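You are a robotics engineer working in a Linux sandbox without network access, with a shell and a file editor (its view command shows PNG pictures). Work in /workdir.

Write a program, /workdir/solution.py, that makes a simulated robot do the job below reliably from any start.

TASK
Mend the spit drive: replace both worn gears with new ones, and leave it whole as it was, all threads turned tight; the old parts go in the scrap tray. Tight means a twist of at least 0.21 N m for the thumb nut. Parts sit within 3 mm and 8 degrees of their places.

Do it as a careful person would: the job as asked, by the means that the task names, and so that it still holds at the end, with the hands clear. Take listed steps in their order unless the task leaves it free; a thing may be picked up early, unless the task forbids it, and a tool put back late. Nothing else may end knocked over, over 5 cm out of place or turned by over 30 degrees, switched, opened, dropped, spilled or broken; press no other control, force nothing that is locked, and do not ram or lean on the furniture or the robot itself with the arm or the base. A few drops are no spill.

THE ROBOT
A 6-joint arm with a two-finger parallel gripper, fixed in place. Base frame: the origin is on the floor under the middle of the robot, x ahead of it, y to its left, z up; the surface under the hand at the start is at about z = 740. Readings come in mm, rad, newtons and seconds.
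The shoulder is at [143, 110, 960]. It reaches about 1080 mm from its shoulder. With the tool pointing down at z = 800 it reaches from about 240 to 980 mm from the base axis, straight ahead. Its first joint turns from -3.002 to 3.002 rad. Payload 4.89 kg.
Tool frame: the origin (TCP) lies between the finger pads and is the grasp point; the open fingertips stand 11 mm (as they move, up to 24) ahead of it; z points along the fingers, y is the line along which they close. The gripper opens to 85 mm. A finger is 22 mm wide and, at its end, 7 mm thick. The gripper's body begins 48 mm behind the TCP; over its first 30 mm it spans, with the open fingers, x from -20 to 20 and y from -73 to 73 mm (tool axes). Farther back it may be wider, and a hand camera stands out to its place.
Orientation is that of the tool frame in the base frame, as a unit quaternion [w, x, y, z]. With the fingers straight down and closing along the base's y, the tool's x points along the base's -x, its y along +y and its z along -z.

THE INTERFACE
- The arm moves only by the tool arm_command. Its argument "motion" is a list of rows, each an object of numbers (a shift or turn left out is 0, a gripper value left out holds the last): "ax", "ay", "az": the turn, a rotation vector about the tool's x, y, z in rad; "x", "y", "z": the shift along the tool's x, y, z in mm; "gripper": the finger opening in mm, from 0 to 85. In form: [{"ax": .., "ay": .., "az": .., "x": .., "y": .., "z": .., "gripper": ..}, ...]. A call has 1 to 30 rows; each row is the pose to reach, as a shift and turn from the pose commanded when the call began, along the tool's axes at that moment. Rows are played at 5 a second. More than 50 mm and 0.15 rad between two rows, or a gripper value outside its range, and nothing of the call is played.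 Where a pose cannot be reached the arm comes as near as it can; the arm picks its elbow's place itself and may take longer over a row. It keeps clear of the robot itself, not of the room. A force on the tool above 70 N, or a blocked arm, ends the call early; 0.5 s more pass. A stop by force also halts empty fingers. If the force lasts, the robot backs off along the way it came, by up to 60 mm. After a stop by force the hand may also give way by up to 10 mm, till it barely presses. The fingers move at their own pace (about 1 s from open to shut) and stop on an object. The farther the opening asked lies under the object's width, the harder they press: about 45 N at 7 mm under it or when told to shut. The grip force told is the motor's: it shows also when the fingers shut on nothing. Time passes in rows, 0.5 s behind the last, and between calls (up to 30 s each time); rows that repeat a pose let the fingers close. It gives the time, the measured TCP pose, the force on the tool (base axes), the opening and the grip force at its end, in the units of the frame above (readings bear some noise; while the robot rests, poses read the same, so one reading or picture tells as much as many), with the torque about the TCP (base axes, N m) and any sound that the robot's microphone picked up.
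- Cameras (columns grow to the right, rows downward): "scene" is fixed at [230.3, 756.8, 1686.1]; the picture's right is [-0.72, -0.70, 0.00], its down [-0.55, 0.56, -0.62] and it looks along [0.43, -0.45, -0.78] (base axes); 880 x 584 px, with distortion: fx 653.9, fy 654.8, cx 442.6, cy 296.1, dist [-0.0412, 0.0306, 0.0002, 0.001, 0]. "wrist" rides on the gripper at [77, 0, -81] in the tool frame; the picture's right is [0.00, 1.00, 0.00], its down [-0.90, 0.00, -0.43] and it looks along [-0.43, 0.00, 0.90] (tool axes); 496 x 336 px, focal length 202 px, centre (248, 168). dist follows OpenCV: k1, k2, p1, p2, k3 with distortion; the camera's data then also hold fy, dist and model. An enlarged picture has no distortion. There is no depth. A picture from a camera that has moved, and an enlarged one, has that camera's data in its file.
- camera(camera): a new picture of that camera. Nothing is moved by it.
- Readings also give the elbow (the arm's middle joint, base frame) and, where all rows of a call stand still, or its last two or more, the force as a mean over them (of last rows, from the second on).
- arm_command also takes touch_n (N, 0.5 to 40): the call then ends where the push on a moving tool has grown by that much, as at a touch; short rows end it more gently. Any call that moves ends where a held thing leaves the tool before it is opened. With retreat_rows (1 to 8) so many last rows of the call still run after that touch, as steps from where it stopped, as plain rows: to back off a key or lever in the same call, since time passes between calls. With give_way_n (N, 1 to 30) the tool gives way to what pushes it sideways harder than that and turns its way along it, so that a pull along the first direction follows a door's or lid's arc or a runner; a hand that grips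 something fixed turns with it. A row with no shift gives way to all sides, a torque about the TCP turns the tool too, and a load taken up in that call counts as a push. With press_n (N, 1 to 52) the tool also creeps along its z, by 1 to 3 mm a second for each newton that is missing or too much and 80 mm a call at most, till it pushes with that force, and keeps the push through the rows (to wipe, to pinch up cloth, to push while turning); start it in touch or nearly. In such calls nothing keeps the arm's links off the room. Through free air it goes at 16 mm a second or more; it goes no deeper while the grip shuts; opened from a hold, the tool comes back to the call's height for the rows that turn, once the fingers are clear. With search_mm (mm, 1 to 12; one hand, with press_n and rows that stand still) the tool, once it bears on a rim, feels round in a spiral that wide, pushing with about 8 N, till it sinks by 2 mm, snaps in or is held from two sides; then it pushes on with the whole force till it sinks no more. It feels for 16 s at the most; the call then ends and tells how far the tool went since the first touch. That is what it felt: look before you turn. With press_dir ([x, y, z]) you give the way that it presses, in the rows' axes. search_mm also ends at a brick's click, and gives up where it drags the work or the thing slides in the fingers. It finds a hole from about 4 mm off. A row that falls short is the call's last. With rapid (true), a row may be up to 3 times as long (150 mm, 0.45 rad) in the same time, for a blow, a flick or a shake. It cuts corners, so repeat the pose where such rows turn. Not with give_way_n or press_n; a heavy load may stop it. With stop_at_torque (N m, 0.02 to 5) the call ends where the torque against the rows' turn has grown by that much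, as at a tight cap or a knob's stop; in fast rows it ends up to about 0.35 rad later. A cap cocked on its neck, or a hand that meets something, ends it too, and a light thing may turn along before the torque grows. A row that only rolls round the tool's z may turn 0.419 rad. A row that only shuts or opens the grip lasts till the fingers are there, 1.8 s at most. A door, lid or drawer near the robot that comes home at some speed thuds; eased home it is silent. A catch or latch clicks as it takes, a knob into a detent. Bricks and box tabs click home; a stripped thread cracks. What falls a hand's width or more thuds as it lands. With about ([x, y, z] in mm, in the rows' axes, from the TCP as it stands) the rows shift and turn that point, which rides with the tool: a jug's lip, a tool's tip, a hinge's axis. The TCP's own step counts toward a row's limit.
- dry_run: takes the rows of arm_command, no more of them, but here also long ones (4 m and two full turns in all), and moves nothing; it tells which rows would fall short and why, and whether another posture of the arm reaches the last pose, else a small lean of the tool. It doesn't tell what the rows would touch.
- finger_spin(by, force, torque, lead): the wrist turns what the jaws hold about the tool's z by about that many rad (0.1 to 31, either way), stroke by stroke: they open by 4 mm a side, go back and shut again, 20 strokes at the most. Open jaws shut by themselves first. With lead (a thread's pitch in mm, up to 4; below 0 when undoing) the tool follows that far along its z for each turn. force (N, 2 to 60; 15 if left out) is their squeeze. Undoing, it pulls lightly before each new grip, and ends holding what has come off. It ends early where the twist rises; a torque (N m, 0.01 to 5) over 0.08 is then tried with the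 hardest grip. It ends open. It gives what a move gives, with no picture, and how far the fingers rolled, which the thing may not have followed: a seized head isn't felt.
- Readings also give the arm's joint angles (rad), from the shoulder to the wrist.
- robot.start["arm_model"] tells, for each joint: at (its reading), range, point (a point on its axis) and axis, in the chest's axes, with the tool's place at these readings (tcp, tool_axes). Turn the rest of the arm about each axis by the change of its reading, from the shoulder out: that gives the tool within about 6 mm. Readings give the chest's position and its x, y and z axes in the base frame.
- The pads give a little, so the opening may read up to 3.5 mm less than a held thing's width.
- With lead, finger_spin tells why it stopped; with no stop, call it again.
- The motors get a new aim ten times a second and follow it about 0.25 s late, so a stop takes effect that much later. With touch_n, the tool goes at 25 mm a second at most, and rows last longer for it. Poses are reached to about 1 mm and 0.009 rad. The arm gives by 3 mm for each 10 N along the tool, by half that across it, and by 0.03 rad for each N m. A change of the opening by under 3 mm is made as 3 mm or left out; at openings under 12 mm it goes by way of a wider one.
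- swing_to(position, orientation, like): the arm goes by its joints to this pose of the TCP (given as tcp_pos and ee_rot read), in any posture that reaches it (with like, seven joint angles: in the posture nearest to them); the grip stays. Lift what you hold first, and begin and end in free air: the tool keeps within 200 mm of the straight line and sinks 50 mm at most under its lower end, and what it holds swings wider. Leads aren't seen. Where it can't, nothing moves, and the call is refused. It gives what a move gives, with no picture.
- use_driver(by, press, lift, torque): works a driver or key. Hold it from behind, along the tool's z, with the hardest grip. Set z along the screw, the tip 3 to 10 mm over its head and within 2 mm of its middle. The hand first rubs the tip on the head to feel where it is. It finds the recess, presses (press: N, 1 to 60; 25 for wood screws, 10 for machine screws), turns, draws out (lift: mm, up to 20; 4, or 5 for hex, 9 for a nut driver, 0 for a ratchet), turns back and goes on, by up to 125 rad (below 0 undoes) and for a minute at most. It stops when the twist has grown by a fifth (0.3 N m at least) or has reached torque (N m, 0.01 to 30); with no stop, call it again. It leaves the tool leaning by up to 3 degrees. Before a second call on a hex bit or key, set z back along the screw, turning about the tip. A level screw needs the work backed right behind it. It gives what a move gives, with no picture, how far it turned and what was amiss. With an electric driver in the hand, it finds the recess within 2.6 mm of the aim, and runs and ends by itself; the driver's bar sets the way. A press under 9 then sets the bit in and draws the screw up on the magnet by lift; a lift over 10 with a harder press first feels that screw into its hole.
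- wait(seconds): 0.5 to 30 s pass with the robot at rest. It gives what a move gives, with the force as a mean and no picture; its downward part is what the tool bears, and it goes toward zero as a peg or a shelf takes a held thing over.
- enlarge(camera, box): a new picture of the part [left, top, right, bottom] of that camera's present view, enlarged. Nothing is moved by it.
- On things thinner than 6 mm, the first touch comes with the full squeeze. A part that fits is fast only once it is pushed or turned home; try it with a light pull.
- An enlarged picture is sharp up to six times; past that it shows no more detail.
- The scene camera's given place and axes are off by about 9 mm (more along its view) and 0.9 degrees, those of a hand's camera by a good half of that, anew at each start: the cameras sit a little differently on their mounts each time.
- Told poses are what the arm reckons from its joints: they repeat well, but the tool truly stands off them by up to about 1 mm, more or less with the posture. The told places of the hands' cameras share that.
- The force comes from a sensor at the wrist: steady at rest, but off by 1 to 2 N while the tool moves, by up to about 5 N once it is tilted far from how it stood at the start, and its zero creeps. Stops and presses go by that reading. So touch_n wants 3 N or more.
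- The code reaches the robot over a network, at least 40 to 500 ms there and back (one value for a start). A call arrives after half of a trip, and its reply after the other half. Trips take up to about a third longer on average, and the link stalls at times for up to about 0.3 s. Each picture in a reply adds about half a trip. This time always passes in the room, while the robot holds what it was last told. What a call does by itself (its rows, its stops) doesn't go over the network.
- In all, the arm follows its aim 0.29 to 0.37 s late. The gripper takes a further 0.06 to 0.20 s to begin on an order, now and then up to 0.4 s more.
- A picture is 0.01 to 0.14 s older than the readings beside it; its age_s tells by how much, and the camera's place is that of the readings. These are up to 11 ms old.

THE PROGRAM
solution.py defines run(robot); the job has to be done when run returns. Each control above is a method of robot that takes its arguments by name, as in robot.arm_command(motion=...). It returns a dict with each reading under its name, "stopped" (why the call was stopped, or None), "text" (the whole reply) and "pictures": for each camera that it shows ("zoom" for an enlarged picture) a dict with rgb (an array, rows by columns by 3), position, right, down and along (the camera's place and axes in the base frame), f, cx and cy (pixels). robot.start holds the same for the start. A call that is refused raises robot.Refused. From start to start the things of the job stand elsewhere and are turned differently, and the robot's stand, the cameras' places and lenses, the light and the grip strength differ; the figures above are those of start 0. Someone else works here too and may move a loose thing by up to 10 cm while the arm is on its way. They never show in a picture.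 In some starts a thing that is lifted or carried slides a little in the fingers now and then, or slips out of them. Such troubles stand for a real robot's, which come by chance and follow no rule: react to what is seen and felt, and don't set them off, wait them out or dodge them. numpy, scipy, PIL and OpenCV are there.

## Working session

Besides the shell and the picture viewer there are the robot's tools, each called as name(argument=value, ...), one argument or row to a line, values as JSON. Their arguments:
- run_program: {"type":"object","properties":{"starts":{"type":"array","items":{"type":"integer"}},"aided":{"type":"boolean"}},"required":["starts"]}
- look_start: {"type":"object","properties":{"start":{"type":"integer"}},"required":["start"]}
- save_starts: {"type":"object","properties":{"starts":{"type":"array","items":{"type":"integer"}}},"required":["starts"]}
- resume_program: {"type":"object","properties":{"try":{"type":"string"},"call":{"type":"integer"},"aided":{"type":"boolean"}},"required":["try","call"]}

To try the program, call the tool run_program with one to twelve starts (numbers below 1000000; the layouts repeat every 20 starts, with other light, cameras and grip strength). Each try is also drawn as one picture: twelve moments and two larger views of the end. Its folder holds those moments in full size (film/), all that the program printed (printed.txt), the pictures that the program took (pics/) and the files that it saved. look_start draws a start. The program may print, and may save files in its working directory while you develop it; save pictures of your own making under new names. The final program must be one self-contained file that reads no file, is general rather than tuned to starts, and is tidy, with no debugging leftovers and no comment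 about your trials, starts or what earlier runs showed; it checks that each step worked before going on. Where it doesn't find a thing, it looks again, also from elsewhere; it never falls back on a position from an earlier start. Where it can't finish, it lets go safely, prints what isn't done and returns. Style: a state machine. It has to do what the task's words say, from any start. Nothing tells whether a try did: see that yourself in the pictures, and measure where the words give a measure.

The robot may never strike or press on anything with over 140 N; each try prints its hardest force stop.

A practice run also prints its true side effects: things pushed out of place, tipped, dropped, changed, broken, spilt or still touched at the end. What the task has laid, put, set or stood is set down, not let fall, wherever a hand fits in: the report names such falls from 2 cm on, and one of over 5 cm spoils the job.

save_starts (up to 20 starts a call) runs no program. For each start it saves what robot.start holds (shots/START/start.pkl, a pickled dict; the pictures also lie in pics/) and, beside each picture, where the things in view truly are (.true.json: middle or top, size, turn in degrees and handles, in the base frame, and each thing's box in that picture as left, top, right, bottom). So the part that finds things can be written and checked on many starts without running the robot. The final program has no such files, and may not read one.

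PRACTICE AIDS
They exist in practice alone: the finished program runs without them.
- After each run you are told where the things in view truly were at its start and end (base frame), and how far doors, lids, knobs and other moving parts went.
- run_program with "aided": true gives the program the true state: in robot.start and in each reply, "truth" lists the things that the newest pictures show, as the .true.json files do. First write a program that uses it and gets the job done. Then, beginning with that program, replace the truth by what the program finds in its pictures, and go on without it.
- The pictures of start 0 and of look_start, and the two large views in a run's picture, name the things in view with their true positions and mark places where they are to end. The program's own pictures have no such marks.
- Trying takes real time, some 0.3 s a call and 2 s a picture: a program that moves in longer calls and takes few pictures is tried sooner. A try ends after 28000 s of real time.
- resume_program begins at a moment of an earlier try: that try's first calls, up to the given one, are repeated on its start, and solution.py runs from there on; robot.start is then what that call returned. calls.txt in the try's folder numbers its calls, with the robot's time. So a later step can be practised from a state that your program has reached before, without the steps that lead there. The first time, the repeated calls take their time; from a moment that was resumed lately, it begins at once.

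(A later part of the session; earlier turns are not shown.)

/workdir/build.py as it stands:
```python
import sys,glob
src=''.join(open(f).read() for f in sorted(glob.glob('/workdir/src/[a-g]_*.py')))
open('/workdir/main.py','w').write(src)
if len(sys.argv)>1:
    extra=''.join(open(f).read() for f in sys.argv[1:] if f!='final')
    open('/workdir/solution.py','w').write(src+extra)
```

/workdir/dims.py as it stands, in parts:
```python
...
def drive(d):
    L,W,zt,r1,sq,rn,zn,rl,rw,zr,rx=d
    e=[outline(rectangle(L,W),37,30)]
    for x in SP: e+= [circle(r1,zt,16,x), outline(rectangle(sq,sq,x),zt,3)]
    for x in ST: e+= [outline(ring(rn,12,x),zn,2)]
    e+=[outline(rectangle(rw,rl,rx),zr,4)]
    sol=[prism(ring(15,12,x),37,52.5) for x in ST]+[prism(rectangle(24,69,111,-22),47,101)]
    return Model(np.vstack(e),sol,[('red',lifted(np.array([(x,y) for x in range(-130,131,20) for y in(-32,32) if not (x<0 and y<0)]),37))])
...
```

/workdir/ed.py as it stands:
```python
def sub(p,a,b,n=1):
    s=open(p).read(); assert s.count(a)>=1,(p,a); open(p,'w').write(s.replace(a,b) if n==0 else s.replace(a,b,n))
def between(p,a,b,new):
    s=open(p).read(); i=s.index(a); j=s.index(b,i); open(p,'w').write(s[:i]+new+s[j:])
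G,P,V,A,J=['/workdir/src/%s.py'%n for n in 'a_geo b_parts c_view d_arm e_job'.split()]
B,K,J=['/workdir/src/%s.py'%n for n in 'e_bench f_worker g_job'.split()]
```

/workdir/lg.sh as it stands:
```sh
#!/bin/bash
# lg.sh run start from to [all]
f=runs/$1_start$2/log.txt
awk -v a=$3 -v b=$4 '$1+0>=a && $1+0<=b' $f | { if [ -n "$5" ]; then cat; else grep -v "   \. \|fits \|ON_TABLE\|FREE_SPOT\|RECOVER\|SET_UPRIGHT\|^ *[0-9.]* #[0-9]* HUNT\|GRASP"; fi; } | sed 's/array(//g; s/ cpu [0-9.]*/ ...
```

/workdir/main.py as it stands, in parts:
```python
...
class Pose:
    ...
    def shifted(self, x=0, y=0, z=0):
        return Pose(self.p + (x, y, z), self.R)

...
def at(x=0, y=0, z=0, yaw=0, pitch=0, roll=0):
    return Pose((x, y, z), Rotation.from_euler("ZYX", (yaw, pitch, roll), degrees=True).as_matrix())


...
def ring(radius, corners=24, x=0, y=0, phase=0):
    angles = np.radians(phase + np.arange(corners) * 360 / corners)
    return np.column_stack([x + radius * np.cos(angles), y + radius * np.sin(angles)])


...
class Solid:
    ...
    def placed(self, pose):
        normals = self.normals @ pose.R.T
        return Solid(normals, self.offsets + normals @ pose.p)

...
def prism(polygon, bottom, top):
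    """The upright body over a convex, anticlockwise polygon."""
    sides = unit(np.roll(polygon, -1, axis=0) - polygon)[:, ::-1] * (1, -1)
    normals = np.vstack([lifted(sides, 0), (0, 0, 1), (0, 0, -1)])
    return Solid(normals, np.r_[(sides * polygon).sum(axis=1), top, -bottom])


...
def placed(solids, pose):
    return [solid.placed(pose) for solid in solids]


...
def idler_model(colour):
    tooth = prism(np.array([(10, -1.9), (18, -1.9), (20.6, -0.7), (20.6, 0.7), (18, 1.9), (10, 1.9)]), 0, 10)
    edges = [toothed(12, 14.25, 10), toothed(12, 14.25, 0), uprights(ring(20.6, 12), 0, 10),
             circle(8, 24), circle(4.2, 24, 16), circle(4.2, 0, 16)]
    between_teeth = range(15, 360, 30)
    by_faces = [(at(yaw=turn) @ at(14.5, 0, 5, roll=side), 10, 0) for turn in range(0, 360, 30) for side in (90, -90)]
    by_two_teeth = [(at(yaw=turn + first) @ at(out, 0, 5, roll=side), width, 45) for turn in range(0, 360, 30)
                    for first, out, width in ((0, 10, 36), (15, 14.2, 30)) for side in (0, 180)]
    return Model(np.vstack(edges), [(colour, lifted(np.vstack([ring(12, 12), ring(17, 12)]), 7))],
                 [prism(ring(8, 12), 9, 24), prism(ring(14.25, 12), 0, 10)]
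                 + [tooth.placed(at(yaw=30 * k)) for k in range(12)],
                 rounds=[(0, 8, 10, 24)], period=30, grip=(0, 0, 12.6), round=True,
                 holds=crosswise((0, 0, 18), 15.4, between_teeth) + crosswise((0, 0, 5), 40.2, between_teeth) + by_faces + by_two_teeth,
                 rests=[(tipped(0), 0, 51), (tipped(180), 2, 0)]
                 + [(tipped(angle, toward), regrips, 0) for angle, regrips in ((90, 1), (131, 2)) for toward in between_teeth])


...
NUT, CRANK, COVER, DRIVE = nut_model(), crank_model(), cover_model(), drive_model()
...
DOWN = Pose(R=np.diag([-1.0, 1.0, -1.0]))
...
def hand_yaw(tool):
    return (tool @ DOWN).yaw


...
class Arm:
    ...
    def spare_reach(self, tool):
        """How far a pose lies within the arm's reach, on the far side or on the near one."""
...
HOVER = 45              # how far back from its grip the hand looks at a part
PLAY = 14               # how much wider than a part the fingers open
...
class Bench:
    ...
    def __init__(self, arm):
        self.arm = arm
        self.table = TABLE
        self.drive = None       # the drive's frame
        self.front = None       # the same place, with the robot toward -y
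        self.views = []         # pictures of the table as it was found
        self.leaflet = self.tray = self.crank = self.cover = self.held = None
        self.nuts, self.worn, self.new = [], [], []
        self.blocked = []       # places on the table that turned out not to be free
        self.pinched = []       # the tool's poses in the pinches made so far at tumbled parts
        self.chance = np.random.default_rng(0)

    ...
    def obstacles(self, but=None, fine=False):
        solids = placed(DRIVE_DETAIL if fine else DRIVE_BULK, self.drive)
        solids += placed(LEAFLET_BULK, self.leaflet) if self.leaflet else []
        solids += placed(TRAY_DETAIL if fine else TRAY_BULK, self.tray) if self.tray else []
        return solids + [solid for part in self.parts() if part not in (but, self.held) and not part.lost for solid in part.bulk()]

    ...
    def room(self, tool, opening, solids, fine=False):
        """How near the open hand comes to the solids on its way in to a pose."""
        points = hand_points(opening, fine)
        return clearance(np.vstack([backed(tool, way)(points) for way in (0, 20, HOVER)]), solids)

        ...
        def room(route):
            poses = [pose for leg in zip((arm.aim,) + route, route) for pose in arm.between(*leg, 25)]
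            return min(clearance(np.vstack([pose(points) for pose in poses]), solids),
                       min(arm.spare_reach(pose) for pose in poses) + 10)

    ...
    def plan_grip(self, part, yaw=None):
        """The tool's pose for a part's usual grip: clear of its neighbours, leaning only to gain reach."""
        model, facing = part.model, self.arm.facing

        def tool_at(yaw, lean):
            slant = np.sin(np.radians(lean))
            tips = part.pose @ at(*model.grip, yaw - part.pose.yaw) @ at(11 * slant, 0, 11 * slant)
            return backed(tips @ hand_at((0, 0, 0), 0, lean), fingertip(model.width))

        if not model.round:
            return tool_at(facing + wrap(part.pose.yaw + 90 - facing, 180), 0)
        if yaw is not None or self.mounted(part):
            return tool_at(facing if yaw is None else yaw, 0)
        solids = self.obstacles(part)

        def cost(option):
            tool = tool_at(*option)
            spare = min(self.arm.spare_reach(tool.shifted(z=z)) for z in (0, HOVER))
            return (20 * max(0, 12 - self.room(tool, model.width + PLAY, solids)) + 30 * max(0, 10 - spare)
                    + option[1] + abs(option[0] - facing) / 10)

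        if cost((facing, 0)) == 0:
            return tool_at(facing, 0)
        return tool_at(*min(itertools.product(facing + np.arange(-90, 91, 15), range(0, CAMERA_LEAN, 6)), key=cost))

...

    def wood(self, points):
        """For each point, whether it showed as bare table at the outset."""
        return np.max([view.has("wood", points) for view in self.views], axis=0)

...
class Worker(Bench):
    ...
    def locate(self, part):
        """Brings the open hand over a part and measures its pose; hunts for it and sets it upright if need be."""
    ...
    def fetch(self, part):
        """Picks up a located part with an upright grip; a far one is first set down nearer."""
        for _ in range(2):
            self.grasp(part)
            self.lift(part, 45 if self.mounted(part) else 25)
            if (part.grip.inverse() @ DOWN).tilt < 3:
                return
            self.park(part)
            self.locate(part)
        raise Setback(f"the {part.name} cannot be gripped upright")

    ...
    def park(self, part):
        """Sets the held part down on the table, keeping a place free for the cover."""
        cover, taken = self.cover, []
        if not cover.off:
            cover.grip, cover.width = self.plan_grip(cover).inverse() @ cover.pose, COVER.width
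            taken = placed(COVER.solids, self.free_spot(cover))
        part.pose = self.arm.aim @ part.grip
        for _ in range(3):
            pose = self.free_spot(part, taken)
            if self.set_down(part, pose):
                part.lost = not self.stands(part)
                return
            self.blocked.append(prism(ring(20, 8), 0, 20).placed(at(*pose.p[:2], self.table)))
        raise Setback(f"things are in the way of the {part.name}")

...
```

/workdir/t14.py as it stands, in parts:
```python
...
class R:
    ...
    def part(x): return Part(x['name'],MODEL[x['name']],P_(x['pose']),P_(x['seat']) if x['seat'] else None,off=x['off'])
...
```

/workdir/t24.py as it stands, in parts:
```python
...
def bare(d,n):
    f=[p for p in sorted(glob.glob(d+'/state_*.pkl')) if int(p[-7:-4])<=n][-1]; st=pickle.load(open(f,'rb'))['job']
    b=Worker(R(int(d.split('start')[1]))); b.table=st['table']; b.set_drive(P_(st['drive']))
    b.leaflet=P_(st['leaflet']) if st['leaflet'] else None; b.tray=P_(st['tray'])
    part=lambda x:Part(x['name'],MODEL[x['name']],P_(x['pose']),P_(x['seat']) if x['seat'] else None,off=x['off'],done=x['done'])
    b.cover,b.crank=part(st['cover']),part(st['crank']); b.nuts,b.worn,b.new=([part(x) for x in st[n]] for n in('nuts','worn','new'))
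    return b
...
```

run_program(
  starts=[120,122,125,126,132,133,135,136,137,139],
  aided=true,
)

```text
start 120: the program ran to its end; ended at 917 s after 401 calls; force stops 0; side effects: none; picture: runs/028_start120/film.png
truly, at the start (base frame, mm): spit gear middle [735.0, 405.0, 770.0], turned -90.0 degrees; spit gear middle [735.0, 321.0, 770.0], turned -90.0 degrees; spit gear middle [735.0, 237.0, 770.0], turned -90.0 degrees; idler gear middle [731.0, 739.0, 752.0], turned 133.0 degrees; idler gear middle [639.0, 560.0, 752.0], turned 139.0 degrees; crank gear middle [734.0, 195.0, 773.0], turned -75.0 degrees; drive cover middle [735.0, 300.0, 787.0], turned -90.0 degrees; thumb nut middle [735.0, 454.0, 785.0], turned -90.0 degrees; thumb nut middle [735.0, 146.0, 785.0], turned -90.0 degrees; hand crank middle [711.0, 189.0, 814.0], turned -75.0 degrees; scrap tray top [700.0, -5.0, 744.0], turned -90.0 degrees; scrap tray middle [700.0, -5.0, 755.0], turned -90.0 degrees
truly, at the end (base frame, mm): spit gear middle [735.0, 405.0, 770.0], turned -90.0 degrees; spit gear middle [735.0, 321.0, 770.0], turned -90.0 degrees; spit gear middle [735.0, 237.0, 770.0], turned -90.0 degrees; crank gear middle [735.0, 195.0, 773.0], turned -77.0 degrees; drive cover middle [736.0, 300.0, 787.0], turned -90.0 degrees; thumb nut middle [735.0, 454.0, 785.0], turned -156.0 degrees; thumb nut middle [735.0, 146.0, 785.0], turned -150.0 degrees; hand crank middle [713.0, 189.0, 814.0], turned -75.0 degrees; worn gear middle [701.0, 22.0, 756.0], turned -68.0 degrees; worn gear middle [701.0, -32.0, 756.0], turned -67.0 degrees; scrap tray top [700.0, -5.0, 744.0], turned -90.0 degrees; leaflet middle [908.0, 183.0, 873.0], turned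 -92.0 degrees; scrap tray middle [700.0, -5.0, 755.0], turned -90.0 degrees
338 Setback while trying to fit the new gears: injected slip of the new gear
427 Setback while trying to fit the new gears: injected slip of the new gear
562 Setback while trying to fit the new gears: injected slip of the new gear
917 The spit drive is mended.

start 122: the program ran to its end; ended at 712 s after 301 calls; force stops 0; side effects: none; picture: runs/028_start122/film.png
truly, at the start (base frame, mm): spit gear middle [685.0, 405.0, 770.0], turned -90.0 degrees; spit gear middle [685.0, 321.0, 770.0], turned -90.0 degrees; spit gear middle [685.0, 237.0, 770.0], turned -90.0 degrees; idler gear middle [776.0, 354.0, 752.0], turned 48.0 degrees; idler gear middle [597.0, 601.0, 752.0], turned -34.0 degrees; crank gear middle [684.0, 195.0, 773.0], turned -75.0 degrees; drive cover middle [685.0, 300.0, 787.0], turned -90.0 degrees; thumb nut middle [685.0, 454.0, 785.0], turned -90.0 degrees; thumb nut middle [685.0, 146.0, 785.0], turned -90.0 degrees; hand crank middle [661.0, 189.0, 814.0], turned -75.0 degrees; scrap tray top [635.0, 65.0, 744.0], turned 140.0 degrees; scrap tray middle [635.0, 65.0, 755.0], turned 140.0 degrees
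truly, at the end (base frame, mm): spit gear middle [685.0, 405.0, 770.0], turned -90.0 degrees; spit gear middle [685.0, 321.0, 770.0], turned -90.0 degrees; spit gear middle [685.0, 237.0, 770.0], turned -90.0 degrees; crank gear middle [684.0, 195.0, 773.0], turned -77.0 degrees; drive cover middle [685.0, 301.0, 787.0], turned -90.0 degrees; thumb nut middle [685.0, 454.0, 785.0], turned -148.0 degrees; thumb nut middle [685.0, 146.0, 785.0], turned -172.0 degrees; hand crank middle [661.0, 190.0, 814.0], turned -77.0 degrees; worn gear middle [615.0, 83.0, 756.0], turned -67.0 degrees; worn gear middle [656.0, 48.0, 756.0], turned -67.0 degrees; scrap tray top [635.0, 65.0, 744.0], turned 140.0 degrees; scrap tray middle [635.0, 65.0, 755.0], turned 140.0 degrees
380 Setback while trying to fit the new gears: injected slip of the new gear
712 The spit drive is mended.

start 125: the program ran to its end; ended at 693 s after 215 calls; force stops 0; side effects: none; picture: runs/028_start125/film.png
truly, at the start (base frame, mm): spit gear middle [685.0, 355.0, 770.0], turned -90.0 degrees; spit gear middle [685.0, 271.0, 770.0], turned -90.0 degrees; spit gear middle [685.0, 187.0, 770.0], turned -90.0 degrees; idler gear middle [740.0, 449.0, 752.0], turned 102.0 degrees; idler gear middle [762.0, 298.0, 752.0], turned -170.0 degrees; crank gear middle [684.0, 145.0, 773.0], turned -75.0 degrees; drive cover middle [685.0, 250.0, 787.0], turned -90.0 degrees; thumb nut middle [685.0, 404.0, 785.0], turned -90.0 degrees; thumb nut middle [685.0, 96.0, 785.0], turned -90.0 degrees; hand crank middle [661.0, 139.0, 814.0], turned -75.0 degrees; scrap tray top [650.0, -55.0, 744.0], turned -90.0 degrees; scrap tray middle [650.0, -55.0, 755.0], turned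 -90.0 degrees; leaflet middle [936.0, 140.0, 873.0], turned -79.0 degrees
truly, at the end (base frame, mm): spit gear middle [685.0, 355.0, 770.0], turned -90.0 degrees; spit gear middle [685.0, 271.0, 770.0], turned -90.0 degrees; spit gear middle [685.0, 187.0, 770.0], turned -90.0 degrees; idler gear middle [740.0, 449.0, 752.0], turned 102.0 degrees; idler gear middle [762.0, 298.0, 752.0], turned -170.0 degrees; crank gear middle [685.0, 145.0, 773.0], turned -77.0 degrees; drive cover middle [555.0, 250.0, 753.0], turned -90.0 degrees; thumb nut middle [615.0, 470.0, 748.0], turned -112.0 degrees; thumb nut middle [536.0, -50.0, 748.0], turned -113.0 degrees; hand crank middle [507.0, 23.0, 762.0], turned -75.0 degrees; worn gear middle [685.0, 313.0, 760.0], turned -75.0 degrees; worn gear middle [664.0, 120.0, 760.0], turned -159.0 degrees; scrap tray top [650.0, -55.0, 744.0], turned -90.0 degrees; scrap tray middle [650.0, -55.0, 755.0], turned -90.0 degrees
334 Setback while trying to put the worn gears in the tray: injected slip of the worn gear
376 Setback while trying to put the worn gears in the tray: the fingers met something on their way to the worn gear
424 Setback while trying to put the worn gears in the tray: the fingers met something on their way to the worn gear
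475 Setback while trying to put the worn gears in the tray: the fingers met something on their way to the worn gear
524 Setback while trying to put the worn gears in the tray: the fingers met something on their way to the worn gear
576 Setback while trying to put the worn gears in the tray: the fingers met something on their way to the worn gear
629 Setback while trying to put the worn gears in the tray: the fingers met something on their way to the worn gear
684 Setback while trying to put the worn gears in the tray: the fingers met something on their way to the worn gear
693 Not done: could not put the worn gears in the tray. Not in its final place: crank, cover, thumb nut, thumb nut, worn gear, worn gear, new gear, new gear.

start 126: the program ran to its end; ended at 980 s after 413 calls; force stops 0; side effects: none; picture: runs/028_start126/film.png
truly, at the start (base frame, mm): spit gear middle [877.0, -162.0, 770.0], turned -135.0 degrees; spit gear middle [818.0, -222.0, 770.0], turned -135.0 degrees; spit gear middle [758.0, -281.0, 770.0], turned -135.0 degrees; idler gear middle [804.0, -51.0, 752.0], turned 32.0 degrees; idler gear middle [913.0, 40.0, 752.0], turned -109.0 degrees; drive cover middle [803.0, -237.0, 787.0], turned -135.0 degrees; thumb nut middle [912.0, -128.0, 785.0], turned -135.0 degrees; thumb nut middle [694.0, -345.0, 785.0], turned -135.0 degrees; hand crank middle [707.0, -299.0, 814.0], turned -120.0 degrees; scrap tray top [562.0, -428.0, 744.0], turned -135.0 degrees; scrap tray middle [562.0, -428.0, 755.0], turned -135.0 degrees
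truly, at the end (base frame, mm): spit gear middle [877.0, -162.0, 771.0], turned -135.0 degrees; spit gear middle [818.0, -222.0, 770.0], turned -135.0 degrees; spit gear middle [758.0, -281.0, 770.0], turned -135.0 degrees; crank gear middle [728.0, -311.0, 773.0], turned -123.0 degrees; drive cover middle [803.0, -237.0, 787.0], turned -135.0 degrees; thumb nut middle [912.0, -128.0, 785.0], turned 157.0 degrees; thumb nut middle [694.0, -345.0, 785.0], turned 175.0 degrees; hand crank middle [708.0, -299.0, 814.0], turned -120.0 degrees; worn gear middle [582.0, -410.0, 756.0], turned -29.0 degrees; worn gear middle [544.0, -448.0, 756.0], turned -113.0 degrees; scrap tray top [562.0, -428.0, 744.0], turned -135.0 degrees; scrap tray middle [562.0, -428.0, 755.0], turned -135.0 degrees; leaflet middle [1015.0, -283.0, 873.0], turned -128.0 degrees
369 Setback while trying to put the worn gears in the tray: injected slip of the worn gear
472 Setback while trying to put the worn gears in the tray: injected slip of the worn gear
581 Setback while trying to fit the new gears: injected slip of the new gear
980 The spit drive is mended.

start 132: the program ran to its end; ended at 941 s after 388 calls; force stops 0; side effects: none; picture: runs/028_start132/film.png
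truly, at the start (base frame, mm): spit gear middle [735.0, 455.0, 770.0], turned -90.0 degrees; spit gear middle [735.0, 371.0, 770.0], turned -90.0 degrees; spit gear middle [735.0, 287.0, 770.0], turned -90.0 degrees; idler gear middle [463.0, 641.0, 752.0], turned 76.0 degrees; idler gear middle [637.0, 607.0, 752.0], turned -66.0 degrees; crank gear middle [734.0, 245.0, 773.0], turned -75.0 degrees; drive cover middle [735.0, 350.0, 787.0], turned -90.0 degrees; thumb nut middle [735.0, 504.0, 785.0], turned -90.0 degrees; thumb nut middle [735.0, 196.0, 785.0], turned -90.0 degrees; hand crank middle [711.0, 239.0, 814.0], turned -75.0 degrees; scrap tray top [607.0, 234.0, 744.0], turned -129.0 degrees
truly, at the end (base frame, mm): spit gear middle [735.0, 455.0, 770.0], turned -90.0 degrees; spit gear middle [735.0, 371.0, 770.0], turned -90.0 degrees; spit gear middle [735.0, 287.0, 770.0], turned -90.0 degrees; crank gear middle [734.0, 245.0, 773.0], turned -78.0 degrees; drive cover middle [735.0, 350.0, 787.0], turned -90.0 degrees; thumb nut middle [735.0, 504.0, 785.0], turned -145.0 degrees; thumb nut middle [735.0, 196.0, 785.0], turned -138.0 degrees; hand crank middle [711.0, 238.0, 814.0], turned -73.0 degrees; worn gear middle [625.0, 255.0, 756.0], turned -73.0 degrees; worn gear middle [592.0, 212.0, 756.0], turned -67.0 degrees; scrap tray top [607.0, 234.0, 744.0], turned -129.0 degrees; scrap tray middle [607.0, 234.0, 755.0], turned -129.0 degrees; leaflet middle [953.0, 411.0, 873.0], turned -89.0 degrees
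352 Setback while trying to fit the new gears: injected slip of the new gear
469 Setback while trying to put the worn gears in the tray: injected slip of the worn gear
541 Setback while trying to fit the new gears: injected slip of the new gear
941 The spit drive is mended.

start 133: the program ran to its end; ended at 1026 s after 418 calls; force stops 0; side effects: none; picture: runs/028_start133/film.png
truly, at the start (base frame, mm): spit gear middle [635.0, 505.0, 770.0], turned -90.0 degrees; spit gear middle [635.0, 421.0, 770.0], turned -90.0 degrees; spit gear middle [635.0, 337.0, 770.0], turned -90.0 degrees; idler gear middle [619.0, 811.0, 752.0], turned -146.0 degrees; idler gear middle [574.0, 676.0, 752.0], turned -142.0 degrees; crank gear middle [634.0, 295.0, 773.0], turned -75.0 degrees; drive cover middle [635.0, 400.0, 787.0], turned -90.0 degrees; thumb nut middle [635.0, 554.0, 785.0], turned -90.0 degrees; thumb nut middle [635.0, 246.0, 785.0], turned -90.0 degrees; hand crank middle [611.0, 289.0, 814.0], turned -75.0 degrees; scrap tray top [600.0, 95.0, 744.0], turned -90.0 degrees; scrap tray middle [600.0, 95.0, 755.0], turned -90.0 degrees
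truly, at the end (base frame, mm): spit gear middle [635.0, 505.0, 770.0], turned -90.0 degrees; spit gear middle [635.0, 421.0, 770.0], turned -90.0 degrees; spit gear middle [635.0, 337.0, 770.0], turned -90.0 degrees; crank gear middle [635.0, 295.0, 773.0], turned -78.0 degrees; drive cover middle [636.0, 401.0, 787.0], turned -90.0 degrees; thumb nut middle [635.0, 554.0, 785.0], turned -151.0 degrees; thumb nut middle [635.0, 246.0, 785.0], turned -140.0 degrees; hand crank middle [612.0, 288.0, 814.0], turned -73.0 degrees; worn gear middle [601.0, 122.0, 756.0], turned 106.0 degrees; worn gear middle [602.0, 66.0, 756.0], turned -77.0 degrees; scrap tray top [600.0, 95.0, 744.0], turned -90.0 degrees; scrap tray middle [600.0, 95.0, 755.0], turned -90.0 degrees
321 Setback while trying to put the worn gears in the tray: injected slip of the worn gear
396 Setback while trying to fit the new gears: injected slip of the new gear
517 Setback while trying to put the worn gears in the tray: injected slip of the worn gear
1026 The spit drive is mended.

start 135: the program ran to its end; ended at 943 s after 380 calls; force stops 0; side effects: none; picture: runs/028_start135/film.png
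truly, at the start (base frame, mm): spit gear middle [635.0, 355.0, 770.0], turned -90.0 degrees; spit gear middle [635.0, 271.0, 770.0], turned -90.0 degrees; spit gear middle [635.0, 187.0, 770.0], turned -90.0 degrees; idler gear middle [724.0, 570.0, 752.0], turned -176.0 degrees; idler gear middle [488.0, 365.0, 752.0], turned -109.0 degrees; crank gear middle [634.0, 145.0, 773.0], turned -75.0 degrees; drive cover middle [635.0, 250.0, 787.0], turned -90.0 degrees; thumb nut middle [635.0, 404.0, 785.0], turned -90.0 degrees; thumb nut middle [635.0, 96.0, 785.0], turned -90.0 degrees; hand crank middle [611.0, 139.0, 814.0], turned -75.0 degrees; scrap tray top [600.0, -55.0, 744.0], turned -90.0 degrees; scrap tray middle [600.0, -55.0, 755.0], turned -90.0 degrees
truly, at the end (base frame, mm): spit gear middle [635.0, 355.0, 770.0], turned -90.0 degrees; spit gear middle [635.0, 271.0, 770.0], turned -90.0 degrees; spit gear middle [635.0, 187.0, 770.0], turned -89.0 degrees; drive cover middle [635.0, 249.0, 787.0], turned -90.0 degrees; thumb nut middle [635.0, 404.0, 785.0], turned -114.0 degrees; thumb nut middle [635.0, 96.0, 785.0], turned -138.0 degrees; hand crank middle [611.0, 138.0, 814.0], turned -76.0 degrees; worn gear middle [600.0, -27.0, 756.0], turned -68.0 degrees; worn gear middle [599.0, -82.0, 756.0], turned -48.0 degrees; scrap tray top [600.0, -55.0, 744.0], turned -90.0 degrees; scrap tray middle [600.0, -55.0, 755.0], turned -90.0 degrees
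329 Setback while trying to put the worn gears in the tray: injected slip of the worn gear
441 Setback while trying to fit the new gears: injected slip of the new gear
507 Setback while trying to put the worn gears in the tray: injected slip of the worn gear
942 The spit drive is mended.

start 136: the program ran to its end; ended at 937 s after 360 calls; force stops 0; side effects: none; picture: runs/028_start136/film.png
truly, at the start (base frame, mm): spit gear middle [635.0, 355.0, 770.0], turned -90.0 degrees; spit gear middle [635.0, 271.0, 770.0], turned -90.0 degrees; spit gear middle [635.0, 187.0, 770.0], turned -90.0 degrees; idler gear middle [483.0, 352.0, 752.0], turned 5.0 degrees; idler gear middle [642.0, 561.0, 752.0], turned 82.0 degrees; crank gear middle [634.0, 145.0, 773.0], turned -75.0 degrees; drive cover middle [635.0, 250.0, 787.0], turned -90.0 degrees; thumb nut middle [635.0, 404.0, 785.0], turned -90.0 degrees; thumb nut middle [635.0, 96.0, 785.0], turned -90.0 degrees; hand crank middle [611.0, 139.0, 814.0], turned -75.0 degrees; scrap tray top [600.0, -55.0, 744.0], turned -90.0 degrees; leaflet middle [829.0, 293.0, 873.0], turned -91.0 degrees
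truly, at the end (base frame, mm): spit gear middle [635.0, 355.0, 770.0], turned -90.0 degrees; spit gear middle [635.0, 271.0, 770.0], turned -90.0 degrees; spit gear middle [635.0, 187.0, 770.0], turned -89.0 degrees; crank gear middle [635.0, 145.0, 773.0], turned -79.0 degrees; drive cover middle [636.0, 250.0, 787.0], turned -90.0 degrees; thumb nut middle [635.0, 404.0, 785.0], turned -156.0 degrees; thumb nut middle [635.0, 96.0, 785.0], turned -146.0 degrees; hand crank middle [613.0, 137.0, 814.0], turned -71.0 degrees; worn gear middle [600.0, -28.0, 756.0], turned -67.0 degrees; worn gear middle [601.0, -82.0, 756.0], turned -68.0 degrees; scrap tray top [600.0, -55.0, 744.0], turned -90.0 degrees; leaflet middle [829.0, 293.0, 873.0], turned -91.0 degrees; scrap tray middle [600.0, -55.0, 755.0], turned -90.0 degrees
75 Setback while trying to pull the crank: the held part slipped out
407 Setback while trying to fit the new gears: injected slip of the new gear
448 Setback while trying to fit the new gears: injected slip of the new gear
937 The spit drive is mended.

start 137: the program ran to its end; ended at 980 s after 398 calls; force stops 0; side effects: none; picture: runs/028_start137/film.png
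truly, at the start (base frame, mm): spit gear middle [685.0, 355.0, 770.0], turned -90.0 degrees; spit gear middle [685.0, 271.0, 770.0], turned -90.0 degrees; spit gear middle [685.0, 187.0, 770.0], turned -90.0 degrees; idler gear middle [519.0, 562.0, 752.0], turned -39.0 degrees; idler gear middle [801.0, 321.0, 752.0], turned 36.0 degrees; crank gear middle [684.0, 145.0, 773.0], turned -75.0 degrees; drive cover middle [685.0, 250.0, 787.0], turned -90.0 degrees; thumb nut middle [685.0, 404.0, 785.0], turned -90.0 degrees; thumb nut middle [685.0, 96.0, 785.0], turned -90.0 degrees; hand crank middle [661.0, 139.0, 814.0], turned -75.0 degrees; scrap tray top [650.0, -55.0, 744.0], turned -90.0 degrees
truly, at the end (base frame, mm): spit gear middle [685.0, 355.0, 770.0], turned -90.0 degrees; spit gear middle [685.0, 271.0, 770.0], turned -90.0 degrees; spit gear middle [685.0, 187.0, 770.0], turned -89.0 degrees; crank gear middle [685.0, 145.0, 773.0], turned -79.0 degrees; drive cover middle [686.0, 250.0, 787.0], turned -90.0 degrees; thumb nut middle [685.0, 404.0, 785.0], turned -108.0 degrees; thumb nut middle [685.0, 96.0, 785.0], turned -145.0 degrees; hand crank middle [662.0, 138.0, 814.0], turned -74.0 degrees; worn gear middle [651.0, -28.0, 756.0], turned -68.0 degrees; worn gear middle [651.0, -82.0, 756.0], turned 48.0 degrees; scrap tray top [650.0, -55.0, 744.0], turned -90.0 degrees; scrap tray middle [650.0, -55.0, 755.0], turned -90.0 degrees
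320 Setback while trying to put the worn gears in the tray: injected slip of the worn gear
454 Setback while trying to put the worn gears in the tray: injected slip of the worn gear
569 Setback while trying to fit the new gears: injected slip of the new gear
980 The spit drive is mended.

start 139: the program ran to its end; ended at 1060 s after 519 calls; force stops 0; side effects: none; picture: runs/028_start139/film.png
truly, at the start (base frame, mm): spit gear middle [735.0, 405.0, 770.0], turned -90.0 degrees; spit gear middle [735.0, 321.0, 770.0], turned -90.0 degrees; spit gear middle [735.0, 237.0, 770.0], turned -90.0 degrees; idler gear middle [750.0, 553.0, 752.0], turned -10.0 degrees; idler gear middle [602.0, 339.0, 752.0], turned -156.0 degrees; crank gear middle [734.0, 195.0, 773.0], turned -75.0 degrees; drive cover middle [735.0, 300.0, 787.0], turned -90.0 degrees; thumb nut middle [735.0, 454.0, 785.0], turned -90.0 degrees; thumb nut middle [735.0, 146.0, 785.0], turned -90.0 degrees; hand crank middle [711.0, 189.0, 814.0], turned -75.0 degrees; scrap tray top [700.0, -5.0, 744.0], turned -90.0 degrees
truly, at the end (base frame, mm): spit gear middle [735.0, 405.0, 770.0], turned -90.0 degrees; spit gear middle [735.0, 321.0, 770.0], turned -90.0 degrees; spit gear middle [735.0, 237.0, 770.0], turned -90.0 degrees; crank gear middle [735.0, 195.0, 773.0], turned -78.0 degrees; drive cover middle [736.0, 300.0, 787.0], turned -90.0 degrees; thumb nut middle [646.0, 460.0, 748.0], turned -113.0 degrees; thumb nut middle [646.0, 120.0, 748.0], turned -112.0 degrees; hand crank middle [617.0, 193.0, 762.0], turned -74.0 degrees; worn gear middle [701.0, 23.0, 756.0], turned -67.0 degrees; worn gear middle [701.0, -32.0, 756.0], turned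 -68.0 degrees; scrap tray top [700.0, -5.0, 744.0], turned -90.0 degrees; scrap tray middle [700.0, -5.0, 755.0], turned -90.0 degrees
316 Setback while trying to put the worn gears in the tray: injected slip of the worn gear
373 Setback while trying to fit the new gears: the new gear is not in the fingers
414 Setback while trying to fit the new gears: injected slip of the new gear
518 Setback while trying to fit the new gears: injected slip of the new gear
772 Setback while trying to tighten the thumb nuts: the thumb nut cannot be gripped upright
812 Setback while trying to tighten the thumb nuts: the thumb nut cannot be gripped upright
853 Setback while trying to tighten the thumb nuts: the thumb nut cannot be gripped upright
893 Setback while trying to tighten the thumb nuts: the thumb nut cannot be gripped upright
934 Setback while trying to tighten the thumb nuts: the thumb nut cannot be gripped upright
974 Setback while trying to tighten the thumb nuts: the thumb nut cannot be gripped upright
1014 Setback while trying to tighten the thumb nuts: the thumb nut cannot be gripped upright
1055 Setback while trying to tighten the thumb nuts: the thumb nut cannot be gripped upright
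1060 Not done: could not tighten the thumb nuts. Not in its final place: crank, thumb nut, thumb nut.
```

```bash
cd /workdir; python3 build.py final; W=170 ./lg.sh 028 139 725 815 all | grep -v "fits\|arm_co 1 " | head -42; grep "FREE_SPOT thumb" runs/028_start139/log.txt | head -3 | cut -c1-120
```

```text
 725.7 #314 . arm_co 5 [20.6 1.1 90.6] y90.4 t0.8 F [-0.7, 0.0, -1.6] Mz 0.01 w 10.1 
 729.5 #315 . arm_co 15 {'touch_n': 12} [20.7 1.5 64. ] y90.2 t0.6 F [-1.9, -0.4, 1.9] Mz -0.05 w 10.1 
 732.5 #317 . arm_co 4 [ 19.9 1.9 107.8] y90.2 t0.6 F [-0.5, 0.4, -0.2] Mz -0.01 w 24.4 
 732.5 #318 INSPECT cover 6 -> True [-0.2 0.7 33.8] y-0.0 t0.5 | true [-0.5 0.8 35.5] y0.1 t0.0 tilt 0
 732.5 #318 FIT_NUT
 735.7 #319 . arm_co 6 [180.3 -96.4 72.8] y89.7 t6.2 F [0.1, 0.5, -0.2] Mz -0.01 w 43.7 
 735.7 #320 INSPECT thumb nut -> True [179.7 -89.4 0. ] y-112.5 t0.0 | true [179.6 -90. 1.5] y-21.9 t0.0 tilt 0
 735.7 #320 GRASP thumb nut
 738.2 #321 . arm_co 5 [180.3 -93.3 52.3] y90.3 t6.0 F [-0.4, 0.0, 0.3] Mz 0.01 w 43.7 
 740.0 #322 . arm_co 5 {'touch_n': 6} [179.3 -91.2 27.5] y90.3 t6.0 F [0.1, -0.5, -0.1] Mz 0.01 w 43.7 
 743.4 #324 . arm_co 5 {'touch_n': 20} [179.5 -91. 53. ] y89.8 t6.0 F [-0.3, 0.2, -0.6] Mz -0.02 w 27.7 
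 743.4 #324 PARK thumb nut
 743.4 #325 FREE_SPOT thumb nut -> [180. -90. 0.] y-112.5 t0.0
 744.8 #326 . arm_co 2 [179.1 -91.3 67.5] y89.8 t6.0 F [-0.4, 0.0, -0.3] Mz -0.01 w 27.7 
 748.2 #327 . arm_co 16 {'touch_n': 4} [179.7 -91.3 27.7] y89.8 t6.0 F [-0.3, -0.5, 0.6] Mz 0.01 w 27.7 ['stopped in row 14: the force on the tool changed by as much as w
 751.4 #329 . arm_co 5 [179.4 -95.8 72.6] y89.8 t6.0 F [-0.2, 0.0, -0.3] Mz 0.01 w 42.8 
 753.7 #330 . arm_co 2 [179.4 -95.8 72.5] y89.8 t6.0 F [0.0, 0.0, -0.2] Mz 0.0 w 42.8 
 753.7 #331 INSPECT thumb nut -> True [179.9 -89.8 0. ] y-112.8 t0.0 | true [179.6 -90. 1.5] y-22.9 t0.0 tilt 0
 753.7 #331 GRASP thumb nut
 756.3 #332 . arm_co 5 [179.9 -93.6 51.5] y89.8 t6.0 F [0.0, 0.3, 0.4] Mz -0.01 w 42.8 
 758.0 #333 . arm_co 5 {'touch_n': 6} [180.6 -91.3 28.7] y90.4 t6.0 F [0.0, -0.1, 0.2] Mz -0.01 w 42.8 
 761.4 #335 . arm_co 5 {'touch_n': 20} [180.1 -91.4 53.5] y90.4 t6.0 F [-0.5, 0.5, -0.2] Mz -0.02 w 27.7 
 761.4 #335 PARK thumb nut
 761.4 #336 FREE_SPOT thumb nut -> [180. -90. 0.] y-112.8 t0.0
 762.8 #337 . arm_co 2 [180.4 -91.6 67.7] y90.4 t6.0 F [0.1, -0.1, -0.5] Mz 0.0 w 27.7 
 766.1 #338 . arm_co 16 {'touch_n': 4} [180.2 -91.5 28.5] y90.4 t6.0 F [0.0, 0.0, 0.5] Mz 0.02 w 27.7 ['stopped in row 13: the force on the tool changed by as much as was
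 769.3 #340 . arm_co 5 [180.3 -96.2 72.7] y90.4 t6.0 F [-0.3, 0.1, -0.2] Mz -0.01 w 42.8 
 771.6 #341 . arm_co 2 [180.3 -96.1 72.6] y89.8 t5.6 F [-0.6, -0.3, -0.1] Mz -0.01 w 42.8 
 771.6 #342 INSPECT thumb nut -> True [180.4 -89.6 0. ] y-112.1 t0.0 | true [179.6 -90. 1.5] y-21.9 t0.0 tilt 0
 771.6 #342 PRINT tighten the thumb nuts: the thumb nut cannot be gripped upright
 771.6 #342 RECOVER
 774.1 #343 . arm_co 6 [180.3 -99.4 129.8] y89.8 t5.9 F [-0.1, 0.0, -0.8] Mz -0.03 w 42.8 
 774.1 #343 FIT_NUT
 776.2 #344 . arm_co 3 [180.7 -95.1 72.3] y89.8 t5.9 F [-0.2, 0.1, 0.2] Mz 0.01 w 42.8 
 776.2 #345 INSPECT thumb nut -> True [180.4 -89.7 0. ] y-111.9 t0.0 | true [179.6 -90. 1.5] y-21.9 t0.0 tilt 0
 776.2 #345 GRASP thumb nut
 778.8 #346 . arm_co 5 [180.9 -93.8 51.9] y89.8 t6.2 F [0.0, 0.0, 0.4] Mz 0.01 w 42.8 
 780.6 #347 . arm_co 5 {'touch_n': 6} [180.6 -90.8 27.4] y89.8 t6.1 F [-0.6, 0.2, 0.4] Mz 0.0 w 42.8 
 784.0 #349 . arm_co 5 {'touch_n': 20} [180.4 -90.7 52.8] y89.8 t6.1 F [0.0, -0.4, -0.4] Mz -0.01 w 27.7 
 784.0 #349 PARK thumb nut
 784.0 #350 FREE_SPOT thumb nut -> [180. -90. 0.] y-111.9 t0.0
 785.4 #351 . arm_co 2 [179.7 -91.1 68.1] y89.8 t6.1 F [0.0, -0.3, 0.0] Mz -0.02 w 27.7 
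 168.1 #57 FREE_SPOT thumb nut -> [180. -90.   0.] y-112.4 t0.0 cpu 0.0
 266.6 #91 FREE_SPOT thumb nut -> [-160.  -90.    0.] y-112.5 t0.0 cpu 0.0
 743.4 #325 FREE_SPOT thumb nut -> [180. -90.   0.] y-112.5 t0.0 cpu 0.0
```

```bash
cd /workdir; W=175 ./lg.sh 028 125 330 690 all | grep "EXAMINE\|PLAN_RESCUE\|touch_n" | cut -c1-175 | head -30
```

```text
 348.9 #123 EXAMINE worn gear -> at [134.9 -16.7 15.8] True [135.9 -14. 28.3] y-101.7 t130.6 | true [130. -20.9 -9.2] y-69.0 t0.0 tilt 131
 348.9 #128 PLAN_RESCUE worn gear -> [111.2 -26. 49.7] y133.3 t41.9 w 10 euler [ 43.3 -8.4 -41.2] room -1.0
 376.4 #131 . arm_co 11 {'touch_n': 6} [103.5 -30.2 60.8] y133.1 t41.9 F [1.1, -0.1, 1.2] Mz 0.07 w 18.9 ['stopped in row 6: the force on the tool changed by as much as was as
 392.8 #138 EXAMINE worn gear -> at [132.4 -15.9 15.8] True [136. -13.9 28.1] y-68.9 t130.7 | true [130. -20.9 -9.2] y-69.0 t0.0 tilt 131
 392.8 #140 PLAN_RESCUE worn gear -> [116.3 -32.4 51.5] y111.1 t55.2 w 10 euler [ 21.1 -29.9 -48.9] room -1.0
 424.2 #143 . arm_co 12 {'touch_n': 6} [102. -32. 62.1] y111.1 t55.2 F [0.5, 0.6, -0.1] Mz 0.0 w 18.9 ['stopped in row 4: the force on the tool changed by as much as was asked
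 441.0 #150 EXAMINE worn gear -> at [133.3 -16.6 15.8] True [135.7 -13.8 27.9] y-101.0 t130.7 | true [130. -20.9 -9.2] y-69.0 t0.0 tilt 131
 441.0 #153 PLAN_RESCUE worn gear -> [138.2 -45.7 47. ] y-2.2 t60.5 w 10 euler [-92.2 -35.3 52.9] room -0.9
 474.9 #157 . arm_co 12 {'touch_n': 6} [141.6 -53.1 51.6] y-2.4 t60.4 F [-0.5, 0.9, -2.7] Mz 0.01 w 19.2 ['stopped in row 9: the force on the tool changed by as much as was as
 493.5 #165 EXAMINE worn gear -> at [132.3 -16.1 15.8] True [135.9 -14.2 29. ] y-68.7 t130.5 | true [130. -20.9 -9.2] y-69.0 t0.0 tilt 131
 493.5 #169 PLAN_RESCUE worn gear -> [143.9 -44.8 43. ] y146.5 t41.4 w 10 euler [ 56.5 7.1 -40.9] room -0.8
 523.6 #172 . arm_co 11 {'touch_n': 6} [139.6 -53.9 54.2] y146.6 t41.4 F [-0.3, 1.2, -1.0] Mz -0.02 w 19.6 ['stopped in row 5: the force on the tool changed by as much as was 
 541.0 #179 EXAMINE worn gear -> at [136.7 -16.5 15.8] True [135.7 -13.7 28. ] y-101.3 t130.7 | true [130. -20.9 -9.2] y-69.0 t0.0 tilt 131
 541.0 #183 PLAN_RESCUE worn gear -> [138.1 -45.6 47.2] y177.7 t60.3 w 10 euler [ 87.7 35. -52.8] room -1.0
 576.1 #186 . arm_co 11 {'touch_n': 6} [141. -53.1 51.9] y177.7 t60.3 F [-0.2, 0.3, -1.5] Mz 0.04 w 19.2 ['stopped in row 8: the force on the tool changed by as much as was as
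 595.0 #194 EXAMINE worn gear -> at [136.9 -16.1 15.8] True [136. -13.8 28. ] y-101.4 t130.7 | true [130. -20.9 -9.2] y-69.0 t0.0 tilt 131
 595.0 #196 PLAN_RESCUE worn gear -> [123.2 -36.3 50. ] y140.0 t40.7 w 10 euler [ 50. -0.7 -40.7] room -1.4
 629.3 #199 . arm_co 11 {'touch_n': 6} [117. -43.5 62.8] y140.0 t40.7 F [0.2, 1.5, -0.4] Mz -0.03 w 18.9 ['stopped in row 4: the force on the tool changed by as much as was as
 645.6 #206 EXAMINE worn gear -> at [132.5 -16.1 15.8] True [135.9 -13.8 27.9] y-145.2 t130.7 | true [130. -20.9 -9.2] y-69.0 t0.0 tilt 131
 645.6 #208 PLAN_RESCUE worn gear -> [125. -40.5 52.2] y-19.4 t48.9 w 10 euler [-109.4 -22.2 44.8] room -1.3
 683.8 #212 . arm_co 11 {'touch_n': 6} [125. -49.5 60.3] y-19.5 t48.8 F [-0.2, 1.0, -1.0] Mz -0.03 w 19.2 ['stopped in row 6: the force on the tool changed by as much as was a
```

```bash
cd /workdir; cp -r src src_bak028; python3 - <<'E'
from ed import *
between(B,"        def cost(option):\n            tool = tool_at(*option)","        if cost((facing, 0)) == 0:",'''        def overreach(tool):
            return max(0, 10 - min(self.arm.spare_reach(tool.shifted(z=z)) for z in (0, HOVER)))

        def cost(option):
            tool = tool_at(*option)
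            return (20 * max(0, 12 - self.room(tool, model.width + PLAY, solids)) + 30 * overreach(tool)
                    + option[1] * (1 if overreach(tool_at(facing, 0)) else 25) + abs(option[0] - facing) / 10)

''')
sub(B,"clear of its neighbours, leaning only to gain reach.","clear of its neighbours, and upright if that can be.")
sub(B,'''    def wood(self, points):''','''    def rule_out(self, pose):
        self.blocked.append(prism(ring(20, 8), 0, 20).placed(at(*pose.p[:2], self.table)))

    def wood(self, points):''')
sub(B,"# places on the table that turned out not to be free","# places on the table where nothing is to be set down")
sub(K,"            self.blocked.append(prism(ring(20, 8), 0, 20).placed(at(*pose.p[:2], self.table)))\n","            self.rule_out(pose)\n")
sub(K,'''                return
            self.park(part)
            self.locate(part)''','''                return
            self.rule_out(part.pose)
            self.park(part)
            self.locate(part)''')
sub(K,"a far one is first set down nearer.","one that needs a leaning hand is first set down elsewhere.")
sub(P,'''    by_faces = [(at(yaw=turn) @ at(14.5, 0, 5, roll=side), 10, 0) for turn in range(0, 360, 30) for side in (90, -90)]
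''','''    by_faces = [(at(yaw=turn) @ at(out, 0, 5, pitch=askew, roll=side), width, 3 * abs(askew)) for turn in range(0, 360, 30)
                for askew, out, width in ((0, 14.5, 10), (25, 17, 15), (-25, 17, 15)) for side in (90, -90)]
''')
E
python3 build.py final; python3 build.py; cat t24.py
```

```text
# rescue planning on poses reconstructed from logs (no pictures needed)
from main import *
import pickle,glob,re,sys,time,multiprocessing as mp
np.set_printoptions(precision=1,suppress=True,linewidth=200)
MODEL={'crank':CRANK,'new gear':NEW_GEAR,'worn gear':WORN_GEAR,'thumb nut':NUT,'cover':COVER}
vec=lambda s:np.array([float(x) for x in s.split()])
P_=lambda x:Pose(x['p'],x['R'])
class R:
    def __init__(s,k): s.start=pickle.load(open('shots/%d/start.pkl'%(k%20),'rb'))
    def dry_run(s,motion): return {'text':'every row is in reach'}
def bare(d,n):
    f=[p for p in sorted(glob.glob(d+'/state_*.pkl')) if int(p[-7:-4])<=n][-1]; st=pickle.load(open(f,'rb'))['job']
    b=Worker(R(int(d.split('start')[1]))); b.table=st['table']; b.set_drive(P_(st['drive']))
    b.leaflet=P_(st['leaflet']) if st['leaflet'] else None; b.tray=P_(st['tray'])
    part=lambda x:Part(x['name'],MODEL[x['name']],P_(x['pose']),P_(x['seat']) if x['seat'] else None,off=x['off'],done=x['done'])
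    b.cover,b.crank=part(st['cover']),part(st['crank']); b.nuts,b.worn,b.new=([part(x) for x in st[n]] for n in('nuts','worn','new'))
    return b
def cases(runs):
    seen=set()
    for d in sorted(sum((glob.glob('runs/%s_start*'%r) for r in runs),[])):
        for l in open(d+'/log.txt'):
            m=re.search(r'#(\d+) EXAMINE (\w+ gear) -> at \[.*?\] True \[(.*?)\] y(\S+) t(\S+) \| true \[(.*?)\] y(\S+) t\S+ tilt (\d+)',l)
            if not m: continue
            p,tr,t=vec(m[3]),vec(m[6]),np.radians(float(m[5])); key=(d,tuple((tr[:2]/12).round()))
            if key in seen or int(m[8])<10 or abs(tr[1])>80 or abs(tr[0])>200 or abs(float(m[5])-int(m[8]))>5: continue
            seen.add(key); z=np.r_[unit(tr[:2]-p[:2])*np.sin(t),np.cos(t)]
            h=at(yaw=float(m[4])).R; x=unit(np.cross(h[:,1],z)); x*=np.sign(x@h[:,0])
            yield d,int(m[1]),m[2],Pose(p,np.column_stack([x,np.cross(z,x),z])),tr
def one(c):
    d,n,name,pose,tr=c; b=bare(d,n); part=next(p for p in (b.worn if name=='worn gear' else b.new) if not p.done); part.pose=b.drive@pose
    solids=b.obstacles(part,fine=True)+[b.table_top(-1.3)]; out=[]; t=time.time()
    for i in range(2):
        try: tool,w=b.plan_rescue(part)
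        except Setback: out.append('none'); break
        b.pinched.append(tool); r=b.plan_rest(part,tool.inverse()@part.pose,w)
        out.append('w%.0f room %.1f lean %.0f rest %.0f/%d'%(w,b.room(tool,w+TIGHT_PLAY,solids,True),(tool@DOWN).tilt,r[0],r[1]))
    return '%s %.0f %s %s %.0fs'%(d[-2:],pose.tilt,tr[:2],' | '.join(out),(time.time()-t)/2)
if __name__=='__main__':
    with mp.Pool(2) as P:
        for r in P.imap(one,list(cases(sys.argv[1:]))): print(r)
```

```bash
cd /workdir; export OMP_NUM_THREADS=1; timeout 550 python3 t24.py 028 024; cat > t31.py <<'E'
from t24 import *
b=bare('runs/028_start139',319); nut=b.nuts[0]; nut.pose=b.drive@at(179.7,-89.4,0,-112.5); b.cover.pose=b.cover.seat
t=b.plan_grip(nut); print((t@DOWN).tilt,hand_yaw(t)-b.arm.facing,b.room(t,NUT.width+PLAY,b.obstacles(nut)))
E
python3 t31.py
```

```text
66 45 [ 27.9 -15.1] w15 room 5.2 lean 35 rest 5/0 | w15 room 2.4 lean 25 rest 52/0 16s
68 36 [26.7 -4.3] w15 room 4.2 lean 27 rest 5/0 | w30 room 3.5 lean 36 rest 0/0 12s
69 99 [145.1 -17. ] w10 room 3.1 lean 26 rest 96/0 | w10 room 4.8 lean 18 rest 96/0 11s
70 102 [ 94.7 -15.9] w10 room 5.9 lean 12 rest 96/0 | w10 room 3.0 lean 39 rest 96/0 11s
70 168 [ 29.7 -13. ] w40 room 1.5 lean 4 rest 205/2 | w40 room -1.4 lean 34 rest 130/1 19s
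71 92 [136.3  -6. ] w30 room -0.1 lean 7 rest 79/0 | w40 room -0.5 lean 7 rest 79/0 17s
71 50 [32.3  2.9] w15 room 4.6 lean 41 rest 5/0 | w15 room 4.5 lean 22 rest 15/0 9s
71 36 [ 27.3 -18.1] w15 room 5.0 lean 27 rest 5/0 | w15 room 2.5 lean 26 rest 5/0 12s
72 44 [ 23.3 -14.2] w15 room 1.8 lean 14 rest 15/0 | w15 room 1.1 lean 20 rest 15/0 12s
74 90 [-17.6  21.3] w40 room 4.4 lean 42 rest 42/0 | w40 room 4.6 lean 16 rest 91/0 7s
74 131 [ 14.3 -21.7] w30 room 2.0 lean 32 rest 106/0 | w10 room -0.2 lean 46 rest 96/0 23s
75 90 [83.8 -5.9] w40 room 4.7 lean 8 rest 79/0 | w40 room 3.4 lean 61 rest 32/0 9s
75 90 [83.8 -8.9] w36 room 5.5 lean 27 rest 52/0 | w36 room 6.1 lean 44 rest 42/0 10s
75 132 [-137.2   13.9] w10 room 1.6 lean 45 rest 96/0 | w10 room 1.3 lean 43 rest 96/0 17s
77 91 [ 33.2 -18.7] w10 room 4.5 lean 5 rest 96/0 | w30 room 3.6 lean 20 rest 79/0 10s
77 128 [30.2 15.3] w10 room 2.0 lean 38 rest 96/0 | w10 room 1.8 lean 45 rest 96/0 15s
20 53 [ 25.6 -14. ] w15 room 3.1 lean 27 rest 74/0 | w15 room -0.4 lean 23 rest 15/0 23s
20 44 [ 16.6 -14. ] w15 room 4.0 lean 34 rest 5/0 | w15 room 2.2 lean 36 rest 5/0 11s
25 131 [130.  -20.9] w15 room 0.8 lean 23 rest 112/1 | w15 room -0.0 lean 27 rest 109/1 22s
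26 114 [ 86.5 -22.5] w10 room 2.8 lean 24 rest 96/0 | w10 room 2.8 lean 24 rest 96/0 10s
26 90 [-83.2  -1.3] w15 room 3.1 lean 32 rest 30/0 | w40 room 4.9 lean 13 rest 79/0 8s
32 121 [ 22.6 -25.1] w30 room 3.0 lean 17 rest 106/0 | w30 room 1.1 lean 18 rest 106/0 19s
32 82 [-60.4  21.9] w10 room 5.1 lean 8 rest 96/0 | w10 room 5.1 lean 8 rest 96/0 7s
33 65 [-132.8  -17.8] w30 room 2.5 lean 15 rest 42/0 | w30 room 0.5 lean 27 rest 64/0 15s
33 147 [  6.2 -18.8] w40 room 3.2 lean 13 rest 130/1 | w40 room 1.7 lean 32 rest 115/1 11s
35 90 [126.8 -13.2] w10 room 3.2 lean 32 rest 96/0 | w10 room 2.7 lean 18 rest 96/0 14s
37 130 [ 14.2 -23.2] w10 room -0.3 lean 46 rest 96/0 | w30 room 2.0 lean 27 rest 115/1 23s
37 130 [191.2 -32.4] w10 room 5.1 lean 46 rest 96/0 | w10 room 5.1 lean 46 rest 96/0 7s
39 32 [  7.5 -18.2] w15 room 2.4 lean 40 rest 5/0 | w15 room 1.7 lean 32 rest 0/0 16s
0.0 60.00000000000001 12.270517328095636
```

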